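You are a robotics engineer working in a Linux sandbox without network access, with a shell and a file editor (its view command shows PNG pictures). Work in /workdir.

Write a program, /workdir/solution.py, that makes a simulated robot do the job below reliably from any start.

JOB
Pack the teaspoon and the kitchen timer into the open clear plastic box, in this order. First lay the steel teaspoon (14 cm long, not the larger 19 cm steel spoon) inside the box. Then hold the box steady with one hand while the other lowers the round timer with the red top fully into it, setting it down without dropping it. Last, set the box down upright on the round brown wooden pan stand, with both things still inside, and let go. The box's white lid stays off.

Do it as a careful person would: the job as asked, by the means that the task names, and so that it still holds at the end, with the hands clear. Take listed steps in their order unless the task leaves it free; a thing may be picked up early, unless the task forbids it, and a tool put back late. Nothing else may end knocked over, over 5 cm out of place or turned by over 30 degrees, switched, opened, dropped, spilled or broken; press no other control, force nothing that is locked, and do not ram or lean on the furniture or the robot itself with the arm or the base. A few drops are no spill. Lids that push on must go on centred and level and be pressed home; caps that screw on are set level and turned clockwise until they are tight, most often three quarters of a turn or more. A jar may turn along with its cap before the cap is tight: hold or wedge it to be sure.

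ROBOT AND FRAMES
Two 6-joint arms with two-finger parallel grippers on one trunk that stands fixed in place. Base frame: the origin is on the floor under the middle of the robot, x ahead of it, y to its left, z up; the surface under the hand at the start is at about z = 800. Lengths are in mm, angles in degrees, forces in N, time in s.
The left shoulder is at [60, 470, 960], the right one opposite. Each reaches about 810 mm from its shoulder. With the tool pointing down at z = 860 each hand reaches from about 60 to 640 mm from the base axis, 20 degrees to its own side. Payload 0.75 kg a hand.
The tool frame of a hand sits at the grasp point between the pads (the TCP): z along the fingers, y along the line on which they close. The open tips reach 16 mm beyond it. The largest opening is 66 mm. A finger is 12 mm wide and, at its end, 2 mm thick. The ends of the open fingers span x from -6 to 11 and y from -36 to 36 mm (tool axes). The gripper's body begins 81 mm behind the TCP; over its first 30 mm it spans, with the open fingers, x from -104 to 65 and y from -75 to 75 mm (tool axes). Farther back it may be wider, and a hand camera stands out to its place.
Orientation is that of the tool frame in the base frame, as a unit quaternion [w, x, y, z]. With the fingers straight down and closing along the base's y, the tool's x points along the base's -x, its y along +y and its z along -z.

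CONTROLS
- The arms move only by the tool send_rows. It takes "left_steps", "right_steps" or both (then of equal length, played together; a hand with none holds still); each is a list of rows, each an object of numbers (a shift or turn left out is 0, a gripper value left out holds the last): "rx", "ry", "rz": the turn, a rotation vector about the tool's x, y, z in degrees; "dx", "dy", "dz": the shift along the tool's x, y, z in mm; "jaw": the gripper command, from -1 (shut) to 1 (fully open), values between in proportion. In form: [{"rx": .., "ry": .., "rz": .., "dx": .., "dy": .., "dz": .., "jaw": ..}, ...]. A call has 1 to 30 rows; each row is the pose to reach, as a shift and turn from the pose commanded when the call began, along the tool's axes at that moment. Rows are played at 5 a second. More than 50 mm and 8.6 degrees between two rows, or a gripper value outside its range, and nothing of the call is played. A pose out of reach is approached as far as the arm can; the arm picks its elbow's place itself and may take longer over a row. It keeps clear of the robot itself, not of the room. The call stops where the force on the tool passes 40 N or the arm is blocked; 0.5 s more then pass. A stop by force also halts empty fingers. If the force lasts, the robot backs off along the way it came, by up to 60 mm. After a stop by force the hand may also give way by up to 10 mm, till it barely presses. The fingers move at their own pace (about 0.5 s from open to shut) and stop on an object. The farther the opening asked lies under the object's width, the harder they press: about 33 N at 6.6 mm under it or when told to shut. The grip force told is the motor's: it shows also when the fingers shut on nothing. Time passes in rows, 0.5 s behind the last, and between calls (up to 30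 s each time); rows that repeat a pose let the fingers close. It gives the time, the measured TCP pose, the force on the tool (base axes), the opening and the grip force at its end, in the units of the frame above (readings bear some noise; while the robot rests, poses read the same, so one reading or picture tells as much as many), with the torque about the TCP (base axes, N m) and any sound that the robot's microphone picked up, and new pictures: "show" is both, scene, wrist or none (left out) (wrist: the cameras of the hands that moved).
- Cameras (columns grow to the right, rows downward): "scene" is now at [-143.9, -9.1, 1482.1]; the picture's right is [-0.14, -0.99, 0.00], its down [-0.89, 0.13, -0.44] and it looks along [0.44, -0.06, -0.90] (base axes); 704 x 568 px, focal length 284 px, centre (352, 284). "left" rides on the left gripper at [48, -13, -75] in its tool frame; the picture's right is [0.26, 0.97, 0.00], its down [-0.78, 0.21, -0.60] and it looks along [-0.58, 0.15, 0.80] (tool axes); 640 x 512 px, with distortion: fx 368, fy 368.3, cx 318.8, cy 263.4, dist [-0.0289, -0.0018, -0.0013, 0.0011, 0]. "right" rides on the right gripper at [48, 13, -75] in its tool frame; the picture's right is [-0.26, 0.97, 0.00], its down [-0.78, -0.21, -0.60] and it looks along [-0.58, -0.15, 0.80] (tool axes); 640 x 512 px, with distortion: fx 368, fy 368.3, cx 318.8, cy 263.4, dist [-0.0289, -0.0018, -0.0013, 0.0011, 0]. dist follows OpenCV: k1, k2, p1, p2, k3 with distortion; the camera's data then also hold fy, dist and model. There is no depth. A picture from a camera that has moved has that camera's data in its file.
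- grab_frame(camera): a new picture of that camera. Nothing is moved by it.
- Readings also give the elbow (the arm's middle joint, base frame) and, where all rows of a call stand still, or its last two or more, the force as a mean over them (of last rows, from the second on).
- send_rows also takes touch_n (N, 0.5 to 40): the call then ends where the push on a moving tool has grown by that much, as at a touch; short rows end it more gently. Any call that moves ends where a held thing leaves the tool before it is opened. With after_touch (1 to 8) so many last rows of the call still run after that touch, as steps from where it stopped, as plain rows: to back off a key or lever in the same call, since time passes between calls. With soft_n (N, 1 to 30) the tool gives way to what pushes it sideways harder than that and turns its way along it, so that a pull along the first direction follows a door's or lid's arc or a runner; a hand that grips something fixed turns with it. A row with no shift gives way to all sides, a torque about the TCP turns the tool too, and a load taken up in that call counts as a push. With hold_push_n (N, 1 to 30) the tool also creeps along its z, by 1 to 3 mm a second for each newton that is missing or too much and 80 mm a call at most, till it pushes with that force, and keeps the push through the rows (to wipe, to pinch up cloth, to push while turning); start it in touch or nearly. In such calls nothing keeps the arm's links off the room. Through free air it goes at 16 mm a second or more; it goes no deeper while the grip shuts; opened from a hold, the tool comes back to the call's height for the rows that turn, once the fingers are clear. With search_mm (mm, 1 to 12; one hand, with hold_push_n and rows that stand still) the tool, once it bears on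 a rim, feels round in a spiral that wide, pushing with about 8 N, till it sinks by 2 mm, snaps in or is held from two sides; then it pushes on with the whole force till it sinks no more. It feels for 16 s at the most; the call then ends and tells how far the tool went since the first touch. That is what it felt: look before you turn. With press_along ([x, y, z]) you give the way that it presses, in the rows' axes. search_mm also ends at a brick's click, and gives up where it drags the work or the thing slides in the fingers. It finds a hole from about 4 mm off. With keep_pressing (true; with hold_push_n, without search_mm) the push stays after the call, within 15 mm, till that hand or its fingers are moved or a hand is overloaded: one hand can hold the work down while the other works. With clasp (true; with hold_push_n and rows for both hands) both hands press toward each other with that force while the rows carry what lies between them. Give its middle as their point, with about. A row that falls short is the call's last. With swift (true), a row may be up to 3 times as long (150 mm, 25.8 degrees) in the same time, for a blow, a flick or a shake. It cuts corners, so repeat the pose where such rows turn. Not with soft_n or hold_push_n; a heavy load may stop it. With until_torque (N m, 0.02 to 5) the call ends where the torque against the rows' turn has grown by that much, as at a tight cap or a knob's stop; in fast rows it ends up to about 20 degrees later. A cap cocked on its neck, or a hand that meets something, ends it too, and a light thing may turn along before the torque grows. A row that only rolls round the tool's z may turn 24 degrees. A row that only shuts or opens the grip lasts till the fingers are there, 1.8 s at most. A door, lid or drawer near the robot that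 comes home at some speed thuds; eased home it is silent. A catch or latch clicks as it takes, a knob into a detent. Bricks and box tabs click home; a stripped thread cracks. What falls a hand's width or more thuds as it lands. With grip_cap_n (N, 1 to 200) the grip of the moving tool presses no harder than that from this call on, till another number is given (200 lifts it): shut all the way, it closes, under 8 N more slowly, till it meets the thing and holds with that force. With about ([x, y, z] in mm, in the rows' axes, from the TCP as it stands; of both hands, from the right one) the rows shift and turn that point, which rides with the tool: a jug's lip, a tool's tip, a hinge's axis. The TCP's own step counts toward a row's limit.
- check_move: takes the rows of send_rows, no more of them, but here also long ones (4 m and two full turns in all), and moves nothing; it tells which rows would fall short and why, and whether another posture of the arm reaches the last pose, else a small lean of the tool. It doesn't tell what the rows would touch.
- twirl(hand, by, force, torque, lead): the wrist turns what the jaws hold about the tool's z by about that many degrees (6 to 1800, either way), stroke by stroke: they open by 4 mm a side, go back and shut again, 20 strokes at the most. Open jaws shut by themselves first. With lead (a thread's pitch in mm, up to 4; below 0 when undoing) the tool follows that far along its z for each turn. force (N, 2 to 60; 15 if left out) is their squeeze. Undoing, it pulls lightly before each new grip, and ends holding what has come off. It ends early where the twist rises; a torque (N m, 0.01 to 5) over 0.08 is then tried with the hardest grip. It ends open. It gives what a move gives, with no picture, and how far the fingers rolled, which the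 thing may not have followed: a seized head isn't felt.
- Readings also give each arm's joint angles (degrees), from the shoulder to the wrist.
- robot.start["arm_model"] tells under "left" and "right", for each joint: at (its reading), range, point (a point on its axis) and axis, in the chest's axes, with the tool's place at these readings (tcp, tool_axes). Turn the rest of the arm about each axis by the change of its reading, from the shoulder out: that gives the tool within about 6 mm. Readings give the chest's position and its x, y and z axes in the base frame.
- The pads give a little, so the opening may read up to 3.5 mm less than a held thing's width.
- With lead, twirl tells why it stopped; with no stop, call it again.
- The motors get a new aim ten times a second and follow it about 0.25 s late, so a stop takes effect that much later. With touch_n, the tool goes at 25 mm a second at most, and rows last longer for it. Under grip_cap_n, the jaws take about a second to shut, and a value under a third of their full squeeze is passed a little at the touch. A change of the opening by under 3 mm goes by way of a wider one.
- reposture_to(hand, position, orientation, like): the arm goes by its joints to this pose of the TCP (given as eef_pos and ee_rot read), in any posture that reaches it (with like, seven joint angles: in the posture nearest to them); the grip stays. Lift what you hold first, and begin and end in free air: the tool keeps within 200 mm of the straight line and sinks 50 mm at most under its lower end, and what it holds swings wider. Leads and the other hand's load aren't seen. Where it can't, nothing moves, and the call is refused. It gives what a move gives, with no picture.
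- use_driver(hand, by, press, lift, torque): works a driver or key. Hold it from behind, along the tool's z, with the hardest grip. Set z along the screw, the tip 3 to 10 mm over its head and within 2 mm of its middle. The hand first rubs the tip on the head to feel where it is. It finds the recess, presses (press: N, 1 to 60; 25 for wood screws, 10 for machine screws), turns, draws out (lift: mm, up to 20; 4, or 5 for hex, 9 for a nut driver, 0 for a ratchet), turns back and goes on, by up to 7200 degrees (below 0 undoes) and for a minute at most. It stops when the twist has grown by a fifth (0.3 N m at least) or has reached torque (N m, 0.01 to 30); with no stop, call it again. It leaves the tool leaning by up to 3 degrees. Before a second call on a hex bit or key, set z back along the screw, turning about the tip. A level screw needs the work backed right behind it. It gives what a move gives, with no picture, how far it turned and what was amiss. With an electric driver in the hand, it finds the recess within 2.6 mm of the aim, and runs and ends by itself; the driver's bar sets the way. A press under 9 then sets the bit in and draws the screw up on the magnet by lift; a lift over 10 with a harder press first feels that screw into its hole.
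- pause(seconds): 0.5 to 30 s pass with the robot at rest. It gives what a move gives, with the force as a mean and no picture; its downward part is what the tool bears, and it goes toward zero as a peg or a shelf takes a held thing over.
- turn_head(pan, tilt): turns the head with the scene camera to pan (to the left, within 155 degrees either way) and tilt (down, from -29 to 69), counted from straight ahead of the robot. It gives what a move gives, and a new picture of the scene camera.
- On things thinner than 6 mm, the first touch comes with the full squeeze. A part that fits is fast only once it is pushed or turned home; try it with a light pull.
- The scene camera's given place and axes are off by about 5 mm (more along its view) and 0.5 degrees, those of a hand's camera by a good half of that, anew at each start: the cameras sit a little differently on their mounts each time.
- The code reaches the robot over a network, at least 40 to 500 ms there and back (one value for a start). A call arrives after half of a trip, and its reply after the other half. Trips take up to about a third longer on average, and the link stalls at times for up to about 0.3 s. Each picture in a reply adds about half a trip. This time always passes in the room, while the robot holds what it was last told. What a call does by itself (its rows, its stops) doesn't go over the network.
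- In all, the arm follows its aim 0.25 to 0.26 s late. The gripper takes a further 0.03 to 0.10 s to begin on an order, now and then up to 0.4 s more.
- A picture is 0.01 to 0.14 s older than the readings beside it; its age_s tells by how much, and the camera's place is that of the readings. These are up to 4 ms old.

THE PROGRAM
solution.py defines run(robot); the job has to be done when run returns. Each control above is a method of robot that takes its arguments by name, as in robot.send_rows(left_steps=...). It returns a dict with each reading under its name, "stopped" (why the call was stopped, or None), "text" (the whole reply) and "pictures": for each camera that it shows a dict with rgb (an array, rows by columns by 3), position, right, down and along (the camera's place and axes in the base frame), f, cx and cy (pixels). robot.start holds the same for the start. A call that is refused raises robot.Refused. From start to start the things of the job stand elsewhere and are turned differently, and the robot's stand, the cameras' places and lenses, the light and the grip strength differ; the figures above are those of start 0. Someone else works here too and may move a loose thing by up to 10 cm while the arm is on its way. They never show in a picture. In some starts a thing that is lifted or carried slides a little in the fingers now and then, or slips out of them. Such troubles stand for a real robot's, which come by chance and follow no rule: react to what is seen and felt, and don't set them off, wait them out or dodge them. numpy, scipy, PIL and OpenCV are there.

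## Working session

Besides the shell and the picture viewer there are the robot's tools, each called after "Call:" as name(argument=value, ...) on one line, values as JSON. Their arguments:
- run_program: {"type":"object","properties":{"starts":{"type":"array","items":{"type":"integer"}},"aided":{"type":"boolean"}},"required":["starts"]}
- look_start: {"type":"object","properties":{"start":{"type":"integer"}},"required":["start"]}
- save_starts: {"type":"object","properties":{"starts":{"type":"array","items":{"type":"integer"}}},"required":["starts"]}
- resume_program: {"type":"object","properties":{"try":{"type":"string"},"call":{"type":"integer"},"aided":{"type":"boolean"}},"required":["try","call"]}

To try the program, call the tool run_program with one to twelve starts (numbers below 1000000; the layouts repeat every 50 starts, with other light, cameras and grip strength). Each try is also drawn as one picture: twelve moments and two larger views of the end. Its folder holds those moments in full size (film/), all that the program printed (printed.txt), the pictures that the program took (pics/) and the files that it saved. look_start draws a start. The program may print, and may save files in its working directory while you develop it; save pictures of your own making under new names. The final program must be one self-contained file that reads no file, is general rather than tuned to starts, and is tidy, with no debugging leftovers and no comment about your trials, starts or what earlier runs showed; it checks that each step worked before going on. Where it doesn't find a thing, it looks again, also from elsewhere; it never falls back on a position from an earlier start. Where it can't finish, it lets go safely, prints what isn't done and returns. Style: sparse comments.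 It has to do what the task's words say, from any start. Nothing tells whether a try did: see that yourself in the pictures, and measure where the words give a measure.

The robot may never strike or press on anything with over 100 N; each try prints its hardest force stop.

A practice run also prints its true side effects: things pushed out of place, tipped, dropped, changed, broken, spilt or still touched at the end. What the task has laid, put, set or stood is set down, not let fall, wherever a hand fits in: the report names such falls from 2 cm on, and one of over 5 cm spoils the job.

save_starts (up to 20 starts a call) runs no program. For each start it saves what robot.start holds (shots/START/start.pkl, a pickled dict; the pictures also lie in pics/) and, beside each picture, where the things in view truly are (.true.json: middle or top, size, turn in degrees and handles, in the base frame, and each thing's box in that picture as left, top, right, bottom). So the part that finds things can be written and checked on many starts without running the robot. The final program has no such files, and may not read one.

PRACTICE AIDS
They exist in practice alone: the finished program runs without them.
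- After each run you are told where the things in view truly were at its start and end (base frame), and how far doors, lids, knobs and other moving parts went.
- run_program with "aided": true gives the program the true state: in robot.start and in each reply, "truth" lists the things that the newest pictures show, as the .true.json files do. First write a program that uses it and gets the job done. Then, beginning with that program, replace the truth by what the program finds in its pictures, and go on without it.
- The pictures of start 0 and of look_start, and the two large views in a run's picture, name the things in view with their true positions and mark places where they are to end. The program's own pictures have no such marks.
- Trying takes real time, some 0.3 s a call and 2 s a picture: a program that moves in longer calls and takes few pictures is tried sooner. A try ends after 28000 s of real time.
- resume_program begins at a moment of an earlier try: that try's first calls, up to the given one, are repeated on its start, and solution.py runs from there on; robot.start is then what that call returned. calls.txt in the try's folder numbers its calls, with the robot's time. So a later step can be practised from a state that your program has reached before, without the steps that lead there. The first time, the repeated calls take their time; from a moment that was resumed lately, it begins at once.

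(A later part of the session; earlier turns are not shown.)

Call:
run_program(starts=[7023,7027,8003,8009,8011,8014,8017,8019,8021,8022,8025,8026])

```text
start 7023: the program ran to its end; ended at 223 s after 147 calls; force stops 0; side effects: none; picture: runs/029_start7023/film.png
truly, at the start (base frame, mm): teaspoon middle [375.0, -7.0, 807.0], turned -10.0 degrees; food box middle [442.0, -126.0, 830.0], turned 25.0 degrees; kitchen timer middle [400.0, -318.0, 817.0], turned 55.0 degrees; wooden pan stand middle [380.0, 261.0, 807.0], turned -180.0 degrees; dial middle [400.0, -318.0, 848.0], turned to 0.0 degrees (shut 0.0, open 355.0); black grape middle [587.0, 170.0, 812.0], turned -111.0 degrees; green grape middle [582.0, 193.0, 812.0], turned -24.0 degrees; green grape middle [599.0, 148.0, 812.0], turned 82.0 degrees; black grape middle [616.0, 132.0, 812.0], turned 69.0 degrees; banana slice middle [602.0, -3.0, 818.0], turned 30.0 degrees; orange segment middle [615.0, 163.0, 812.0], turned 141.0 degrees; orange segment middle [604.0, 212.0, 811.0], turned 95.0 degrees; banana slice middle [592.0, -37.0, 818.0], turned -84.0 degrees; green grape middle [639.0, 178.0, 812.0], turned -51.0 degrees; banana slice middle [596.0, -82.0, 818.0], turned -41.0 degrees; apple wedge middle [634.0, 226.0, 813.0], turned -82.0 degrees
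truly, at the end (base frame, mm): teaspoon middle [380.0, 262.0, 824.0], turned 69.0 degrees; food box middle [379.0, 261.0, 843.0], turned 80.0 degrees; kitchen timer middle [377.0, 235.0, 841.0], turned 52.0 degrees; wooden pan stand middle [380.0, 261.0, 806.0], turned -180.0 degrees; dial middle [381.0, 228.0, 870.0], turned to 0.0 degrees (shut 0.0, open 355.0); lid middle [400.0, 449.0, 813.0], turned -90.0 degrees; orange segment middle [604.0, 212.0, 811.0], turned 95.0 degrees; round cake mould middle [645.0, -285.0, 829.0], turned -90.0 degrees; apple wedge middle [634.0, 226.0, 813.0], turned -82.0 degrees; green grape middle [599.0, 148.0, 812.0], turned 82.0 degrees; orange segment middle [615.0, 163.0, 812.0], turned 141.0 degrees; kitchen scale middle [670.0, 470.0, 809.0], turned -90.0 degrees; steel plate of wedges and grapes middle [655.0, 190.0, 809.0], turned -90.0 degrees; banana slice middle [596.0, -82.0, 818.0], turned -41.0 degrees; apple wedge middle [679.0, 223.0, 812.0], turned -74.0 degrees; banana slice middle [596.0, -81.0, 809.0], turned -35.0 degrees
truly, parts that move: dial turns from 0 (shut) to 355 (open) degrees: 0 at the start, 0 to 0.1 on the way, 0 at the end; left burner knob turns from 0 (shut) to 140 (open) degrees: 0 at the start, 0 to 0 on the way, 0 at the end; top drawer slides from 0 (shut) to 665 (open) mm: 0 at the start, 0 to 0 on the way, 0 at the end
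Setback: the timer is not where it was.
The box stands on the pan stand with the teaspoon and the timer in it.

start 7027: the program ran to its end; ended at 198 s after 132 calls; force stops 0; side effects: none; picture: runs/029_start7027/film.png
truly, at the start (base frame, mm): teaspoon middle [356.0, 77.0, 807.0], turned -152.0 degrees; food box middle [391.0, -87.0, 830.0], turned -48.0 degrees; kitchen timer middle [412.0, -290.0, 817.0], turned -144.0 degrees; wooden pan stand middle [336.0, 220.0, 807.0], turned 179.0 degrees; dial middle [412.0, -290.0, 848.0], turned to 0.0 degrees (shut 0.0, open 355.0); banana slice middle [592.0, 13.0, 818.0], turned -84.0 degrees; banana slice middle [602.0, 47.0, 818.0], turned 30.0 degrees; black grape middle [587.0, 220.0, 812.0], turned -111.0 degrees; banana slice middle [593.0, 11.0, 809.0], turned -76.0 degrees; banana slice middle [602.0, 47.0, 809.0], turned 21.0 degrees; green grape middle [582.0, 243.0, 812.0], turned -24.0 degrees; green grape middle [599.0, 198.0, 812.0], turned 82.0 degrees
truly, at the end (base frame, mm): teaspoon middle [330.0, 225.0, 824.0], turned 70.0 degrees; food box middle [332.0, 224.0, 843.0], turned -98.0 degrees; kitchen timer middle [331.0, 200.0, 841.0], turned -149.0 degrees; wooden pan stand middle [336.0, 220.0, 806.0], turned 179.0 degrees; dial middle [334.0, 193.0, 870.0], turned to 0.2 degrees (shut 0.0, open 355.0); lid middle [400.0, 499.0, 813.0], turned -90.0 degrees; green grape middle [582.0, 243.0, 812.0], turned -24.0 degrees; black grape middle [587.0, 220.0, 812.0], turned -111.0 degrees; orange segment middle [604.0, 262.0, 811.0], turned 95.0 degrees; left burner knob middle [579.0, -547.0, 856.0], turned to 0.0 degrees (shut 0.0, open 140.0); green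 grape middle [599.0, 198.0, 812.0], turned 82.0 degrees; green grape middle [640.0, 309.0, 812.0], turned -23.0 degrees; apple wedge middle [634.0, 276.0, 813.0], turned -82.0 degrees; orange segment middle [615.0, 213.0, 812.0], turned 141.0 degrees; black grape middle [616.0, 182.0, 812.0], turned 69.0 degrees; green grape middle [639.0, 228.0, 812.0], turned -51.0 degrees
truly, parts that move: dial turns from 0 (shut) to 355 (open) degrees: 0 at the start, 0 to 0.5 on the way, 0.2 at the end; kitchen scale tare button slides from 0 (shut) to 2 (open) mm: -0 at the start, -0 to -0 on the way, -0 at the end; left burner knob turns from 0 (shut) to 140 (open) degrees: 0 at the start, 0 to 0 on the way, 0 at the end; top drawer slides from 0 (shut) to 665 (open) mm: 0 at the start, 0 to 0 on the way, 0 at the end
The box stands on the pan stand with the teaspoon and the timer in it.

start 8003: the program ran to its end; ended at 157 s after 93 calls; force stops 0; side effects: none; picture: runs/029_start8003/film.png
truly, at the start (base frame, mm): teaspoon middle [325.0, 156.0, 807.0], turned 159.0 degrees; food box middle [322.0, -42.0, 830.0], turned -97.0 degrees; kitchen timer middle [428.0, -169.0, 817.0], turned 106.0 degrees; wooden pan stand middle [373.0, 286.0, 807.0], turned 5.0 degrees; dial middle [428.0, -169.0, 848.0], turned to 0.0 degrees (shut 0.0, open 355.0); banana slice middle [596.0, 18.0, 818.0], turned -41.0 degrees; banana slice middle [596.0, 19.0, 809.0], turned -35.0 degrees; round cake mould middle [645.0, -185.0, 829.0], turned -90.0 degrees; banana slice middle [592.0, 63.0, 818.0], turned -84.0 degrees; black grape middle [587.0, 270.0, 812.0], turned -111.0 degrees; banana slice middle [593.0, 61.0, 809.0], turned -76.0 degrees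; banana slice middle [602.0, 97.0, 818.0], turned 30.0 degrees; green grape middle [582.0, 293.0, 812.0], turned -24.0 degrees; green grape middle [599.0, 248.0, 812.0], turned 82.0 degrees; spoilt banana slice middle [634.0, -10.0, 809.0], turned 96.0 degrees; banana slice middle [602.0, 97.0, 809.0], turned 21.0 degrees
truly, at the end (base frame, mm): teaspoon middle [372.0, 286.0, 824.0], turned 70.0 degrees; food box middle [374.0, 284.0, 843.0], turned -99.0 degrees; kitchen timer middle [374.0, 260.0, 840.0], turned 107.0 degrees; wooden pan stand middle [373.0, 286.0, 806.0], turned 5.0 degrees; dial middle [377.0, 253.0, 870.0], turned to -0.0 degrees (shut 0.0, open 355.0); lid middle [400.0, 549.0, 813.0], turned -90.0 degrees; green grape middle [582.0, 293.0, 812.0], turned -24.0 degrees; left burner knob middle [579.0, -497.0, 856.0], turned to 0.0 degrees (shut 0.0, open 140.0); black grape middle [587.0, 270.0, 812.0], turned -111.0 degrees; orange segment middle [604.0, 312.0, 811.0], turned 95.0 degrees; green grape middle [599.0, 248.0, 812.0], turned 82.0 degrees; orange segment middle [615.0, 263.0, 812.0], turned 141.0 degrees; apple wedge middle [634.0, 326.0, 813.0], turned -82.0 degrees; steel plate of wedges and grapes middle [655.0, 290.0, 809.0], turned -90.0 degrees; orange segment middle [656.0, 236.0, 811.0], turned 41.0 degrees; apple wedge middle [679.0, 323.0, 812.0], turned -74.0 degrees
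truly, parts that move: dial turns from 0 (shut) to 355 (open) degrees: 0 at the start, 0 to 0.1 on the way, -0 at the end; left burner knob turns from 0 (shut) to 140 (open) degrees: 0 at the start, 0 to 0 on the way, 0 at the end; top drawer slides from 0 (shut) to 665 (open) mm: 0 at the start, 0 to 0 on the way, 0 at the end
The box stands on the pan stand with the teaspoon and the timer in it.

start 8009: the program ran to its end; ended at 204 s after 131 calls; force stops 0; side effects: none; picture: runs/029_start8009/film.png
truly, at the start (base frame, mm): teaspoon middle [426.0, 36.0, 807.0], turned 87.0 degrees; food box middle [306.0, -14.0, 830.0], turned 167.0 degrees; kitchen timer middle [410.0, -290.0, 817.0], turned 8.0 degrees; wooden pan stand middle [355.0, 227.0, 807.0], turned 73.0 degrees; dial middle [410.0, -290.0, 848.0], turned to 0.0 degrees (shut 0.0, open 355.0); banana slice middle [552.0, 47.0, 818.0], turned 30.0 degrees; round cake mould middle [595.0, -235.0, 829.0], turned -90.0 degrees; banana slice middle [542.0, 13.0, 818.0], turned -84.0 degrees; black grape middle [537.0, 220.0, 812.0], turned -111.0 degrees; banana slice middle [552.0, 46.0, 809.0], turned 21.0 degrees; green grape middle [549.0, 198.0, 812.0], turned 82.0 degrees; banana slice middle [543.0, 11.0, 809.0], turned -76.0 degrees; green grape middle [532.0, 243.0, 812.0], turned -24.0 degrees; black grape middle [566.0, 182.0, 812.0], turned 69.0 degrees; banana slice middle [546.0, -32.0, 818.0], turned -41.0 degrees; orange segment middle [565.0, 213.0, 812.0], turned 141.0 degrees
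truly, at the end (base frame, mm): teaspoon middle [351.0, 226.0, 824.0], turned 76.0 degrees; food box middle [353.0, 224.0, 843.0], turned 88.0 degrees; kitchen timer middle [355.0, 200.0, 840.0], turned 7.0 degrees; wooden pan stand middle [355.0, 227.0, 806.0], turned 73.0 degrees; dial middle [358.0, 194.0, 870.0], turned to 0.0 degrees (shut 0.0, open 355.0); lid middle [350.0, 499.0, 813.0], turned -90.0 degrees; green grape middle [532.0, 243.0, 812.0], turned -24.0 degrees; left burner knob middle [529.0, -547.0, 856.0], turned to 0.0 degrees (shut 0.0, open 140.0); black grape middle [537.0, 220.0, 812.0], turned -111.0 degrees; orange segment middle [554.0, 261.0, 811.0], turned 95.0 degrees; green grape middle [549.0, 198.0, 812.0], turned 82.0 degrees; apple wedge middle [585.0, 275.0, 813.0], turned -82.0 degrees; round cake mould middle [595.0, -235.0, 829.0], turned -90.0 degrees; orange segment middle [565.0, 213.0, 812.0], turned 141.0 degrees; green grape middle [589.0, 228.0, 812.0], turned -51.0 degrees; black grape middle [566.0, 182.0, 812.0], turned 69.0 degrees
truly, parts that move: dial turns from 0 (shut) to 355 (open) degrees: 0 at the start, 0 to 0.2 on the way, 0 at the end; left burner knob turns from 0 (shut) to 140 (open) degrees: 0 at the start, 0 to 0 on the way, 0 at the end; top drawer slides from 0 (shut) to 665 (open) mm: 0 at the start, 0 to 0 on the way, 0 at the end
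Setback: the box is not where it was.
The box stands on the pan stand with the teaspoon and the timer in it.

start 8011: the program ran to its end; ended at 188 s after 116 calls; force stops 0; side effects: none; picture: runs/029_start8011/film.png
truly, at the start (base frame, mm): teaspoon middle [402.0, 66.0, 807.0], turned -1.0 degrees; food box middle [352.0, -74.0, 830.0], turned -32.0 degrees; kitchen timer middle [340.0, -297.0, 817.0], turned 151.0 degrees; wooden pan stand middle [297.0, 208.0, 807.0], turned 98.0 degrees; dial middle [340.0, -297.0, 848.0], turned to 0.0 degrees (shut 0.0, open 355.0); banana slice middle [552.0, 47.0, 818.0], turned 30.0 degrees; black grape middle [537.0, 220.0, 812.0], turned -111.0 degrees; banana slice middle [542.0, 13.0, 818.0], turned -84.0 degrees; green grape middle [549.0, 198.0, 812.0], turned 82.0 degrees; green grape middle [532.0, 243.0, 812.0], turned -24.0 degrees; banana slice middle [552.0, 46.0, 809.0], turned 21.0 degrees; banana slice middle [543.0, 11.0, 809.0], turned -76.0 degrees; black grape middle [566.0, 182.0, 812.0], turned 69.0 degrees; orange segment middle [565.0, 213.0, 812.0], turned 141.0 degrees; banana slice middle [546.0, -32.0, 818.0], turned -41.0 degrees; orange segment middle [554.0, 261.0, 811.0], turned 95.0 degrees
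truly, at the end (base frame, mm): teaspoon middle [295.0, 213.0, 824.0], turned 74.0 degrees; food box middle [295.0, 212.0, 843.0], turned -96.0 degrees; kitchen timer middle [296.0, 189.0, 841.0], turned 148.0 degrees; wooden pan stand middle [297.0, 208.0, 806.0], turned 98.0 degrees; dial middle [299.0, 183.0, 871.0], turned to 0.0 degrees (shut 0.0, open 355.0); lid middle [350.0, 499.0, 813.0], turned -90.0 degrees; green grape middle [532.0, 243.0, 812.0], turned -24.0 degrees; orange segment middle [554.0, 261.0, 811.0], turned 95.0 degrees; black grape middle [537.0, 220.0, 812.0], turned -111.0 degrees; left burner knob middle [529.0, -547.0, 856.0], turned to 0.0 degrees (shut 0.0, open 140.0); apple wedge middle [585.0, 275.0, 813.0], turned -82.0 degrees; orange segment middle [565.0, 213.0, 812.0], turned 141.0 degrees; round cake mould middle [595.0, -235.0, 829.0], turned -90.0 degrees; green grape middle [589.0, 228.0, 812.0], turned -51.0 degrees; steel plate of wedges and grapes middle [605.0, 240.0, 809.0], turned -90.0 degrees; apple wedge middle [629.0, 272.0, 812.0], turned -74.0 degrees
truly, parts that move: dial turns from 0 (shut) to 355 (open) degrees: 0 at the start, 0 to 0.2 on the way, 0 at the end; left burner knob turns from 0 (shut) to 140 (open) degrees: 0 at the start, 0 to 0 on the way, 0 at the end; top drawer slides from 0 (shut) to 665 (open) mm: 0 at the start, 0 to 0 on the way, 0 at the end
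The box stands on the pan stand with the teaspoon and the timer in it.

start 8014: the program ran to its end; ended at 241 s after 151 calls; force stops 0; side effects: none; picture: runs/029_start8014/film.png
truly, at the start (base frame, mm): teaspoon middle [392.0, 156.0, 807.0], turned 42.0 degrees; food box middle [396.0, -16.0, 830.0], turned -1.0 degrees; kitchen timer middle [255.0, -94.0, 817.0], turned 158.0 degrees; wooden pan stand middle [349.0, 325.0, 807.0], turned 74.0 degrees; dial middle [255.0, -94.0, 848.0], turned to 0.0 degrees (shut 0.0, open 355.0); black grape middle [537.0, 270.0, 812.0], turned -111.0 degrees; green grape middle [532.0, 293.0, 812.0], turned -24.0 degrees; green grape middle [549.0, 248.0, 812.0], turned 82.0 degrees; black grape middle [566.0, 232.0, 812.0], turned 69.0 degrees; orange segment middle [565.0, 263.0, 812.0], turned 141.0 degrees; orange segment middle [554.0, 311.0, 811.0], turned 95.0 degrees; banana slice middle [552.0, 97.0, 818.0], turned 30.0 degrees; banana slice middle [552.0, 96.0, 809.0], turned 21.0 degrees; banana slice middle [542.0, 63.0, 818.0], turned -84.0 degrees; green grape middle [589.0, 278.0, 812.0], turned -51.0 degrees; banana slice middle [543.0, 61.0, 809.0], turned -76.0 degrees
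truly, at the end (base frame, mm): teaspoon middle [356.0, 322.0, 824.0], turned 76.0 degrees; food box middle [355.0, 321.0, 843.0], turned 86.0 degrees; kitchen timer middle [354.0, 296.0, 841.0], turned 169.0 degrees; wooden pan stand middle [349.0, 325.0, 806.0], turned 74.0 degrees; dial middle [359.0, 290.0, 870.0], turned to 0.1 degrees (shut 0.0, open 355.0); lid middle [350.0, 549.0, 813.0], turned -90.0 degrees; green grape middle [532.0, 293.0, 812.0], turned -24.0 degrees; left burner knob middle [529.0, -497.0, 856.0], turned to 0.0 degrees (shut 0.0, open 140.0); black grape middle [537.0, 270.0, 812.0], turned -111.0 degrees; orange segment middle [554.0, 311.0, 811.0], turned 95.0 degrees; green grape middle [549.0, 248.0, 812.0], turned 82.0 degrees; orange segment middle [565.0, 263.0, 812.0], turned 141.0 degrees; apple wedge middle [585.0, 325.0, 813.0], turned -82.0 degrees; black grape middle [566.0, 232.0, 812.0], turned 69.0 degrees; green grape middle [589.0, 278.0, 812.0], turned -51.0 degrees; steel plate of wedges and grapes middle [605.0, 290.0, 809.0], turned -90.0 degrees
truly, parts that move: dial turns from 0 (shut) to 355 (open) degrees: 0 at the start, 0 to 0.1 on the way, 0.1 at the end; left burner knob turns from 0 (shut) to 140 (open) degrees: 0 at the start, 0 to 0 on the way, 0 at the end
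Setback: the timer is not where it was.
The box stands on the pan stand with the teaspoon and the timer in it.

start 8017: the program ran to its end; ended at 203 s after 123 calls; force stops 0; side effects: none; picture: runs/029_start8017/film.png
truly, at the start (base frame, mm): teaspoon middle [289.0, 59.0, 807.0], turned 124.0 degrees; food box middle [362.0, -123.0, 830.0], turned -56.0 degrees; kitchen timer middle [454.0, -302.0, 817.0], turned -73.0 degrees; wooden pan stand middle [348.0, 249.0, 807.0], turned 69.0 degrees; dial middle [454.0, -302.0, 848.0], turned to 0.0 degrees (shut 0.0, open 355.0); round cake mould middle [595.0, -285.0, 829.0], turned -90.0 degrees; banana slice middle [546.0, -82.0, 818.0], turned -41.0 degrees; banana slice middle [546.0, -81.0, 809.0], turned -35.0 degrees; black grape middle [537.0, 170.0, 812.0], turned -111.0 degrees; banana slice middle [552.0, -3.0, 818.0], turned 30.0 degrees; banana slice middle [542.0, -37.0, 818.0], turned -84.0 degrees; green grape middle [532.0, 193.0, 812.0], turned -24.0 degrees; green grape middle [549.0, 148.0, 812.0], turned 82.0 degrees; spoilt banana slice middle [584.0, -110.0, 809.0], turned 96.0 degrees; banana slice middle [552.0, -3.0, 809.0], turned 21.0 degrees; banana slice middle [543.0, -39.0, 809.0], turned -76.0 degrees
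truly, at the end (base frame, mm): teaspoon middle [342.0, 247.0, 824.0], turned 76.0 degrees; food box middle [342.0, 246.0, 843.0], turned -98.0 degrees; kitchen timer middle [342.0, 220.0, 841.0], turned -77.0 degrees; wooden pan stand middle [348.0, 249.0, 806.0], turned 69.0 degrees; dial middle [344.0, 214.0, 871.0], turned to 0.0 degrees (shut 0.0, open 355.0); lid middle [350.0, 449.0, 813.0], turned -90.0 degrees; green grape middle [532.0, 193.0, 812.0], turned -24.0 degrees; orange segment middle [554.0, 212.0, 811.0], turned 95.0 degrees; round cake mould middle [595.0, -285.0, 829.0], turned -90.0 degrees; black grape middle [537.0, 170.0, 812.0], turned -111.0 degrees; apple wedge middle [584.0, 226.0, 813.0], turned -82.0 degrees; green grape middle [549.0, 148.0, 812.0], turned 82.0 degrees; orange segment middle [565.0, 163.0, 812.0], turned 141.0 degrees; green grape middle [589.0, 178.0, 812.0], turned -51.0 degrees; kitchen scale middle [620.0, 470.0, 809.0], turned -90.0 degrees; black grape middle [566.0, 132.0, 812.0], turned 69.0 degrees
truly, parts that move: dial turns from 0 (shut) to 355 (open) degrees: 0 at the start, 0 to 0.1 on the way, 0 at the end; left burner knob turns from 0 (shut) to 140 (open) degrees: 0 at the start, 0 to 0 on the way, 0 at the end; kitchen scale tare button slides from 0 (shut) to 2 (open) mm: -0 at the start, -0 to -0 on the way, -0 at the end; top drawer slides from 0 (shut) to 665 (open) mm: 0 at the start, 0 to 0 on the way, 0 at the end
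The box stands on the pan stand with the teaspoon and the timer in it.

start 8019: the program ran to its end; ended at 192 s after 119 calls; force stops 0; side effects: none; picture: runs/029_start8019/film.png
truly, at the start (base frame, mm): teaspoon middle [396.0, 72.0, 807.0], turned 50.0 degrees; food box middle [344.0, -133.0, 830.0], turned 16.0 degrees; kitchen timer middle [420.0, -347.0, 817.0], turned 96.0 degrees; wooden pan stand middle [328.0, 298.0, 807.0], turned -122.0 degrees; dial middle [420.0, -347.0, 848.0], turned to 0.0 degrees (shut 0.0, open 355.0); round cake mould middle [595.0, -235.0, 829.0], turned -90.0 degrees; banana slice middle [542.0, 13.0, 818.0], turned -84.0 degrees; banana slice middle [552.0, 47.0, 818.0], turned 30.0 degrees; banana slice middle [543.0, 11.0, 809.0], turned -76.0 degrees; banana slice middle [552.0, 46.0, 809.0], turned 21.0 degrees; banana slice middle [546.0, -32.0, 818.0], turned -41.0 degrees; banana slice middle [546.0, -31.0, 809.0], turned -35.0 degrees; banana slice middle [577.0, -7.0, 816.0], turned -34.0 degrees; banana slice middle [573.0, -5.0, 808.0], turned -27.0 degrees; green grape middle [549.0, 198.0, 812.0], turned 82.0 degrees; black grape middle [537.0, 220.0, 812.0], turned -111.0 degrees
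truly, at the end (base frame, mm): teaspoon middle [317.0, 295.0, 824.0], turned 88.0 degrees; food box middle [318.0, 294.0, 843.0], turned 98.0 degrees; kitchen timer middle [325.0, 273.0, 841.0], turned 105.0 degrees; wooden pan stand middle [328.0, 298.0, 806.0], turned -122.0 degrees; dial middle [329.0, 267.0, 871.0], turned to 0.3 degrees (shut 0.0, open 355.0); lid middle [350.0, 499.0, 813.0], turned -90.0 degrees; green grape middle [532.0, 243.0, 812.0], turned -24.0 degrees; orange segment middle [554.0, 261.0, 811.0], turned 95.0 degrees; black grape middle [537.0, 220.0, 812.0], turned -111.0 degrees; left burner knob middle [529.0, -547.0, 856.0], turned to 0.0 degrees (shut 0.0, open 140.0); green grape middle [590.0, 309.0, 812.0], turned -23.0 degrees; green grape middle [549.0, 198.0, 812.0], turned 82.0 degrees; apple wedge middle [585.0, 275.0, 813.0], turned -82.0 degrees; orange segment middle [565.0, 213.0, 812.0], turned 141.0 degrees; round cake mould middle [595.0, -235.0, 829.0], turned -90.0 degrees; green grape middle [589.0, 228.0, 812.0], turned -51.0 degrees
truly, parts that move: dial turns from 0 (shut) to 355 (open) degrees: 0 at the start, 0 to 0.6 on the way, 0.3 at the end; left burner knob turns from 0 (shut) to 140 (open) degrees: 0 at the start, 0 to 0 on the way, 0 at the end; top drawer slides from 0 (shut) to 665 (open) mm: 0 at the start, 0 to 0 on the way, 0 at the end
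The box stands on the pan stand with the teaspoon and the timer in it.

start 8021: the program ran to its end; ended at 171 s after 112 calls; force stops 0; side effects: none; picture: runs/029_start8021/film.png
truly, at the start (base frame, mm): teaspoon middle [312.0, 121.0, 807.0], turned 47.0 degrees; food box middle [299.0, -76.0, 830.0], turned -84.0 degrees; kitchen timer middle [372.0, -253.0, 817.0], turned -81.0 degrees; wooden pan stand middle [397.0, 356.0, 807.0], turned 82.0 degrees; dial middle [372.0, -253.0, 848.0], turned to 0.0 degrees (shut 0.0, open 355.0); banana slice middle [542.0, 63.0, 818.0], turned -84.0 degrees; banana slice middle [552.0, 97.0, 818.0], turned 30.0 degrees; banana slice middle [543.0, 61.0, 809.0], turned -76.0 degrees; banana slice middle [552.0, 97.0, 809.0], turned 21.0 degrees; banana slice middle [546.0, 18.0, 818.0], turned -41.0 degrees; green grape middle [549.0, 248.0, 812.0], turned 82.0 degrees; black grape middle [537.0, 270.0, 812.0], turned -111.0 degrees; banana slice middle [546.0, 19.0, 809.0], turned -35.0 degrees; black grape middle [566.0, 232.0, 812.0], turned 69.0 degrees; green grape middle [532.0, 293.0, 812.0], turned -24.0 degrees; round cake mould middle [595.0, -185.0, 829.0], turned -90.0 degrees
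truly, at the end (base frame, mm): teaspoon middle [392.0, 360.0, 824.0], turned 84.0 degrees; food box middle [395.0, 359.0, 843.0], turned -86.0 degrees; kitchen timer middle [400.0, 334.0, 840.0], turned -78.0 degrees; wooden pan stand middle [397.0, 356.0, 806.0], turned 82.0 degrees; dial middle [404.0, 328.0, 870.0], turned to 0.0 degrees (shut 0.0, open 355.0); lid middle [350.0, 549.0, 813.0], turned -90.0 degrees; left burner knob middle [529.0, -497.0, 856.0], turned to 0.0 degrees (shut 0.0, open 140.0); green grape middle [532.0, 293.0, 812.0], turned -24.0 degrees; black grape middle [537.0, 270.0, 812.0], turned -111.0 degrees; orange segment middle [554.0, 312.0, 811.0], turned 95.0 degrees; green grape middle [549.0, 248.0, 812.0], turned 82.0 degrees; orange segment middle [565.0, 263.0, 812.0], turned 141.0 degrees; apple wedge middle [584.0, 326.0, 813.0], turned -82.0 degrees; black grape middle [566.0, 232.0, 812.0], turned 69.0 degrees; green grape middle [589.0, 278.0, 812.0], turned -51.0 degrees; steel plate of wedges and grapes middle [605.0, 290.0, 809.0], turned -90.0 degrees
truly, parts that move: dial turns from 0 (shut) to 355 (open) degrees: 0 at the start, 0 to 0.1 on the way, 0 at the end; left burner knob turns from 0 (shut) to 140 (open) degrees: 0 at the start, 0 to 0 on the way, 0 at the end; top drawer slides from 0 (shut) to 665 (open) mm: 0 at the start, 0 to 0 on the way, 0 at the end
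Setback: the teaspoon is not where it was.
The box stands on the pan stand with the teaspoon and the timer in it.

start 8022: the program ran to its end; ended at 202 s after 120 calls; force stops 0; side effects: none; picture: runs/029_start8022/film.png
truly, at the start (base frame, mm): teaspoon middle [276.0, 53.0, 807.0], turned -137.0 degrees; food box middle [409.0, -82.0, 830.0], turned -91.0 degrees; kitchen timer middle [379.0, -215.0, 817.0], turned 102.0 degrees; wooden pan stand middle [373.0, 217.0, 807.0], turned -97.0 degrees; dial middle [379.0, -215.0, 848.0], turned to 0.0 degrees (shut 0.0, open 355.0); black grape middle [537.0, 170.0, 812.0], turned -111.0 degrees; green grape middle [532.0, 193.0, 812.0], turned -24.0 degrees; green grape middle [549.0, 148.0, 812.0], turned 82.0 degrees; banana slice middle [546.0, -82.0, 818.0], turned -41.0 degrees; black grape middle [566.0, 132.0, 812.0], turned 69.0 degrees; orange segment middle [554.0, 212.0, 811.0], turned 95.0 degrees; orange segment middle [565.0, 163.0, 812.0], turned 141.0 degrees; banana slice middle [546.0, -81.0, 809.0], turned -35.0 degrees; banana slice middle [542.0, -37.0, 818.0], turned -84.0 degrees; banana slice middle [543.0, -39.0, 809.0], turned -76.0 degrees; banana slice middle [552.0, -3.0, 818.0], turned 30.0 degrees
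truly, at the end (base frame, mm): teaspoon middle [367.0, 215.0, 824.0], turned 77.0 degrees; food box middle [369.0, 213.0, 843.0], turned -93.0 degrees; kitchen timer middle [370.0, 188.0, 840.0], turned 98.0 degrees; wooden pan stand middle [373.0, 217.0, 806.0], turned -97.0 degrees; lid middle [350.0, 449.0, 813.0], turned -90.0 degrees; dial middle [373.0, 181.0, 870.0], turned to 0.0 degrees (shut 0.0, open 355.0); green grape middle [532.0, 193.0, 812.0], turned -24.0 degrees; orange segment middle [554.0, 212.0, 811.0], turned 95.0 degrees; round cake mould middle [595.0, -285.0, 829.0], turned -90.0 degrees; black grape middle [537.0, 170.0, 812.0], turned -111.0 degrees; green grape middle [590.0, 259.0, 812.0], turned -23.0 degrees; apple wedge middle [584.0, 226.0, 813.0], turned -82.0 degrees; green grape middle [549.0, 148.0, 812.0], turned 82.0 degrees; orange segment middle [565.0, 163.0, 812.0], turned 141.0 degrees; black grape middle [623.0, 258.0, 812.0], turned -6.0 degrees; green grape middle [589.0, 178.0, 812.0], turned -51.0 degrees
truly, parts that move: dial turns from 0 (shut) to 355 (open) degrees: 0 at the start, 0 to 0.2 on the way, 0 at the end; left burner knob turns from 0 (shut) to 140 (open) degrees: 0 at the start, 0 to 0 on the way, 0 at the end; kitchen scale tare button slides from 0 (shut) to 2 (open) mm: -0 at the start, -0 to -0 on the way, -0 at the end; top drawer slides from 0 (shut) to 665 (open) mm: 0 at the start, 0 to 0 on the way, 0 at the end
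The box stands on the pan stand with the teaspoon and the timer in it.

start 8025: the program ran to its end; ended at 141 s after 95 calls; force stops 0; side effects: none; picture: runs/029_start8025/film.png
truly, at the start (base frame, mm): teaspoon middle [404.0, 31.0, 807.0], turned 84.0 degrees; food box middle [284.0, -46.0, 830.0], turned -95.0 degrees; kitchen timer middle [318.0, -290.0, 817.0], turned 43.0 degrees; wooden pan stand middle [363.0, 219.0, 807.0], turned -31.0 degrees; dial middle [318.0, -290.0, 848.0], turned to 0.0 degrees (shut 0.0, open 355.0); banana slice middle [546.0, -32.0, 818.0], turned -41.0 degrees; banana slice middle [542.0, 13.0, 818.0], turned -84.0 degrees; banana slice middle [552.0, 47.0, 818.0], turned 30.0 degrees; banana slice middle [546.0, -31.0, 809.0], turned -35.0 degrees; banana slice middle [543.0, 11.0, 809.0], turned -76.0 degrees; banana slice middle [552.0, 47.0, 809.0], turned 21.0 degrees; black grape middle [537.0, 220.0, 812.0], turned -111.0 degrees; green grape middle [549.0, 198.0, 812.0], turned 82.0 degrees; green grape middle [532.0, 243.0, 812.0], turned -24.0 degrees; black grape middle [566.0, 182.0, 812.0], turned 69.0 degrees; banana slice middle [577.0, -7.0, 816.0], turned -34.0 degrees
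truly, at the end (base frame, mm): teaspoon middle [364.0, 217.0, 824.0], turned 75.0 degrees; food box middle [363.0, 216.0, 843.0], turned -95.0 degrees; kitchen timer middle [365.0, 193.0, 841.0], turned 48.0 degrees; wooden pan stand middle [363.0, 219.0, 806.0], turned -31.0 degrees; dial middle [368.0, 187.0, 871.0], turned to -0.0 degrees (shut 0.0, open 355.0); lid middle [350.0, 499.0, 813.0], turned -90.0 degrees; green grape middle [532.0, 243.0, 812.0], turned -24.0 degrees; orange segment middle [554.0, 262.0, 811.0], turned 95.0 degrees; black grape middle [537.0, 220.0, 812.0], turned -111.0 degrees; left burner knob middle [529.0, -547.0, 856.0], turned to 0.0 degrees (shut 0.0, open 140.0); green grape middle [590.0, 309.0, 812.0], turned -23.0 degrees; green grape middle [549.0, 198.0, 812.0], turned 82.0 degrees; apple wedge middle [584.0, 276.0, 813.0], turned -82.0 degrees; orange segment middle [565.0, 213.0, 812.0], turned 141.0 degrees; green grape middle [589.0, 228.0, 812.0], turned -51.0 degrees; black grape middle [566.0, 182.0, 812.0], turned 69.0 degrees
truly, parts that move: dial turns from 0 (shut) to 355 (open) degrees: 0 at the start, 0 to 0.2 on the way, -0 at the end; kitchen scale tare button slides from 0 (shut) to 2 (open) mm: -0 at the start, -0 to -0 on the way, -0 at the end; left burner knob turns from 0 (shut) to 140 (open) degrees: 0 at the start, 0 to 0 on the way, 0 at the end; top drawer slides from 0 (shut) to 665 (open) mm: 0 at the start, 0 to 0 on the way, 0 at the end
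The box stands on the pan stand with the teaspoon and the timer in it.

start 8026: the program ran to its end; ended at 275 s after 151 calls; force stops 0; side effects: none; picture: runs/029_start8026/film.png
truly, at the start (base frame, mm): teaspoon middle [245.0, 82.0, 807.0], turned -100.0 degrees; food box middle [359.0, -62.0, 830.0], turned -172.0 degrees; kitchen timer middle [364.0, -240.0, 817.0], turned 109.0 degrees; wooden pan stand middle [316.0, 278.0, 807.0], turned 9.0 degrees; dial middle [364.0, -240.0, 848.0], turned to 0.0 degrees (shut 0.0, open 355.0); banana slice middle [542.0, 63.0, 818.0], turned -84.0 degrees; banana slice middle [552.0, 97.0, 818.0], turned 30.0 degrees; banana slice middle [543.0, 61.0, 809.0], turned -76.0 degrees; banana slice middle [546.0, 18.0, 818.0], turned -41.0 degrees; banana slice middle [552.0, 97.0, 809.0], turned 21.0 degrees; banana slice middle [546.0, 19.0, 809.0], turned -35.0 degrees; banana slice middle [577.0, 43.0, 816.0], turned -34.0 degrees; banana slice middle [573.0, 45.0, 808.0], turned -27.0 degrees; green grape middle [549.0, 248.0, 812.0], turned 82.0 degrees; black grape middle [537.0, 270.0, 812.0], turned -111.0 degrees; kiwi slice middle [593.0, 92.0, 813.0], turned 170.0 degrees
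truly, at the end (base frame, mm): teaspoon middle [308.0, 277.0, 824.0], turned 74.0 degrees; food box middle [311.0, 275.0, 843.0], turned -94.0 degrees; kitchen timer middle [311.0, 252.0, 841.0], turned 112.0 degrees; wooden pan stand middle [316.0, 278.0, 806.0], turned 9.0 degrees; dial middle [315.0, 246.0, 870.0], turned to -0.0 degrees (shut 0.0, open 355.0); lid middle [350.0, 549.0, 813.0], turned -90.0 degrees; green grape middle [532.0, 293.0, 812.0], turned -24.0 degrees; left burner knob middle [529.0, -497.0, 856.0], turned to 0.0 degrees (shut 0.0, open 140.0); black grape middle [537.0, 270.0, 812.0], turned -111.0 degrees; orange segment middle [554.0, 312.0, 811.0], turned 95.0 degrees; green grape middle [549.0, 248.0, 812.0], turned 82.0 degrees; orange segment middle [565.0, 263.0, 812.0], turned 141.0 degrees; apple wedge middle [584.0, 326.0, 813.0], turned -82.0 degrees; green grape middle [590.0, 359.0, 812.0], turned -23.0 degrees; black grape middle [566.0, 232.0, 812.0], turned 69.0 degrees; green grape middle [589.0, 278.0, 812.0], turned -51.0 degrees
truly, parts that move: dial turns from 0 (shut) to 355 (open) degrees: 0 at the start, 0 to 0.1 on the way, -0 at the end; left burner knob turns from 0 (shut) to 140 (open) degrees: 0 at the start, 0 to 0 on the way, 0 at the end; kitchen scale tare button slides from 0 (shut) to 2 (open) mm: -0 at the start, -0 to -0 on the way, -0 at the end; top drawer slides from 0 (shut) to 665 (open) mm: 0 at the start, 0 to 0 on the way, 0 at the end
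Setback: the timer is not where it was.
The box stands on the pan stand with the teaspoon and the timer in it.
```

```bash
cd /workdir; for s in 7023 8009 8014 8021 8026; do echo "== $s"; grep -E "places|SETBACK|^== (take|make|put|lower|lay|look)" runs/029_start$s/log.txt | sed 's/ 800\.//g; s/pan stand.*//; s/  */ /g' | awk '/^==/{printf "%s ",$2; next}{print}' | cut -c1-170; done; grep -E "^==" runs/029_start7027/log.txt | tr '\n' ' '; echo; grep -h "spoon_in merit" runs/029*/log.txt | awk '{print $3}' | sort | tr '\n' ' '; echo; grep -H " cam " runs/029*/log.txt | awk '{print $5,$4,$3,$6,$7,substr($1,15,4)}' | sort | awk '$1>"m0.45"' | head -24 | paste - - -
```

```text
== 7023
 places box [ 448. -118. ] 25 timer [ 409. -312. ] 0 teaspoon [380. -0.] -9 
take_spoon lay_spoon  places box [ 448. -118. ] 24 timer [ 409. -312. ] 0 teaspoon [380. -0.] -9 
make_room take_box  places box [341. -14.] 84 timer [ 409. -312. ] 0 teaspoon [380. -0.] -9 
take_box lower_timer take_timer SETBACK the timer is not where it was
 places box [342. -15.] 85 timer [ 397. -382. ] 0 teaspoon [380. -0.] -9 
take_box lower_timer take_timer 
== 8009
 places box [312. -14.] 167 timer [ 422. -290. ] 0 teaspoon [434. 37.] 88 
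take_spoon lay_spoon SETBACK the box is not where it was
 places box [ 307. -111. ] 167 timer [ 422. -291. ] 0 teaspoon [434. 37.] 88 
make_room take_box  places box [316. -11.] 86 timer [ 422. -290. ] 0 teaspoon [434. 37.] 88 
lay_spoon  places box [316. -12.] 86 timer [ 422. -291. ] 0 teaspoon [434. 37.] 88 
take_box lower_timer take_timer 
== 8014
 places box [396. -12.] 0 timer [256. -90.] 0 teaspoon [393. 158.] 43 
take_spoon lay_spoon  places box [395. -8.] -5 timer [256. -90.] 0 teaspoon [393. 158.] 43 
make_room take_box  places box [387. 2.] 83 timer [257. -90.] 0 teaspoon [393. 158.] 43 
take_box lower_timer take_timer SETBACK the timer is not where it was
 places box [386. 2.] 84 timer [ 304. -133. ] 0 teaspoon [393. 158.] 43 
take_box lower_timer take_timer 
== 8021
 places box [299. -73.] 96 timer [ 374. -251. ] 0 teaspoon [312. 124.] 47 
take_spoon SETBACK the teaspoon is not where it was
 places box [299. -73.] 96 timer [ 374. -251. ] 0 teaspoon [369. 85.] 46 
take_spoon lay_spoon  places box [298. -74.] 95 timer [ 374. -251. ] 0 teaspoon [369. 85.] 46 
take_box lower_timer take_timer 
== 8026
 places box [359. -59.] 9 timer [ 366. -237. ] 0 teaspoon [244. 85.] -99 
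take_spoon lay_spoon  places box [359. -59.] 9 timer [ 366. -237. ] 0 teaspoon [244. 85.] -99 
make_room take_box  places box [324. -14.] 85 timer [ 366. -237. ] 0 teaspoon [244. 85.] -99 
take_box lower_timer take_timer SETBACK the timer is not where it was
 places box [323. -15.] 86 timer [ 281. -217. ] 0 teaspoon [244. 85.] -99 
take_box lower_timer take_timer 
== survey #9 == make_room #10 == take_spoon #10 left == survey #28 == make_room #31 == take_box #31 right == survey #53 == lay_spoon #55 left == survey #74 == take_box #76 left == lower_timer #89 == take_timer #91 == deliver #120 == check_result #130 
0.41 0.52 0.52 0.55 0.56 0.56 0.58 0.62 0.64 0.66 0.68 0.70 
m0.52 box #29 s0.38 f0.10 8009	m0.52 box #29 s0.48 f0.03 8009	m0.63 box #29 s0.35 f0.02 8009
m0.72 box #27 s0.45 f0.33 8003	m0.74 box #68 s0.79 f0.57 7023	m0.76 box #49 s0.44 f0.36 8019
m0.77 box #81 s0.63 f0.58 7023	m0.78 box #26 s0.44 f0.36 8025	m0.78 box #45 s0.44 f0.33 8021
m0.78 box #80 s0.65 f0.60 8017	m0.78 box #93 s0.71 f0.65 8009	m0.79 box #109 s0.66 f0.63 7023
m0.79 box #81 s0.71 f0.67 8011	m0.79 box #85 s0.70 f0.66 8026	m0.80 box #113 s0.65 f0.60 8026
m0.81 box #112 s0.71 f0.69 8014	m0.81 box #56 s0.68 f0.66 8003	m0.81 box #75 s0.63 f0.61 8021
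m0.81 box #91 s0.66 f0.63 7027	m0.82 box #80 s0.70 f0.67 8019	m0.82 box #84 s0.71 f0.70 8014
m0.83 box #70 s0.48 f0.47 7023	m0.83 box #84 s0.61 f0.60 8022	m0.85 box #57 s0.50 f0.45 7027
```

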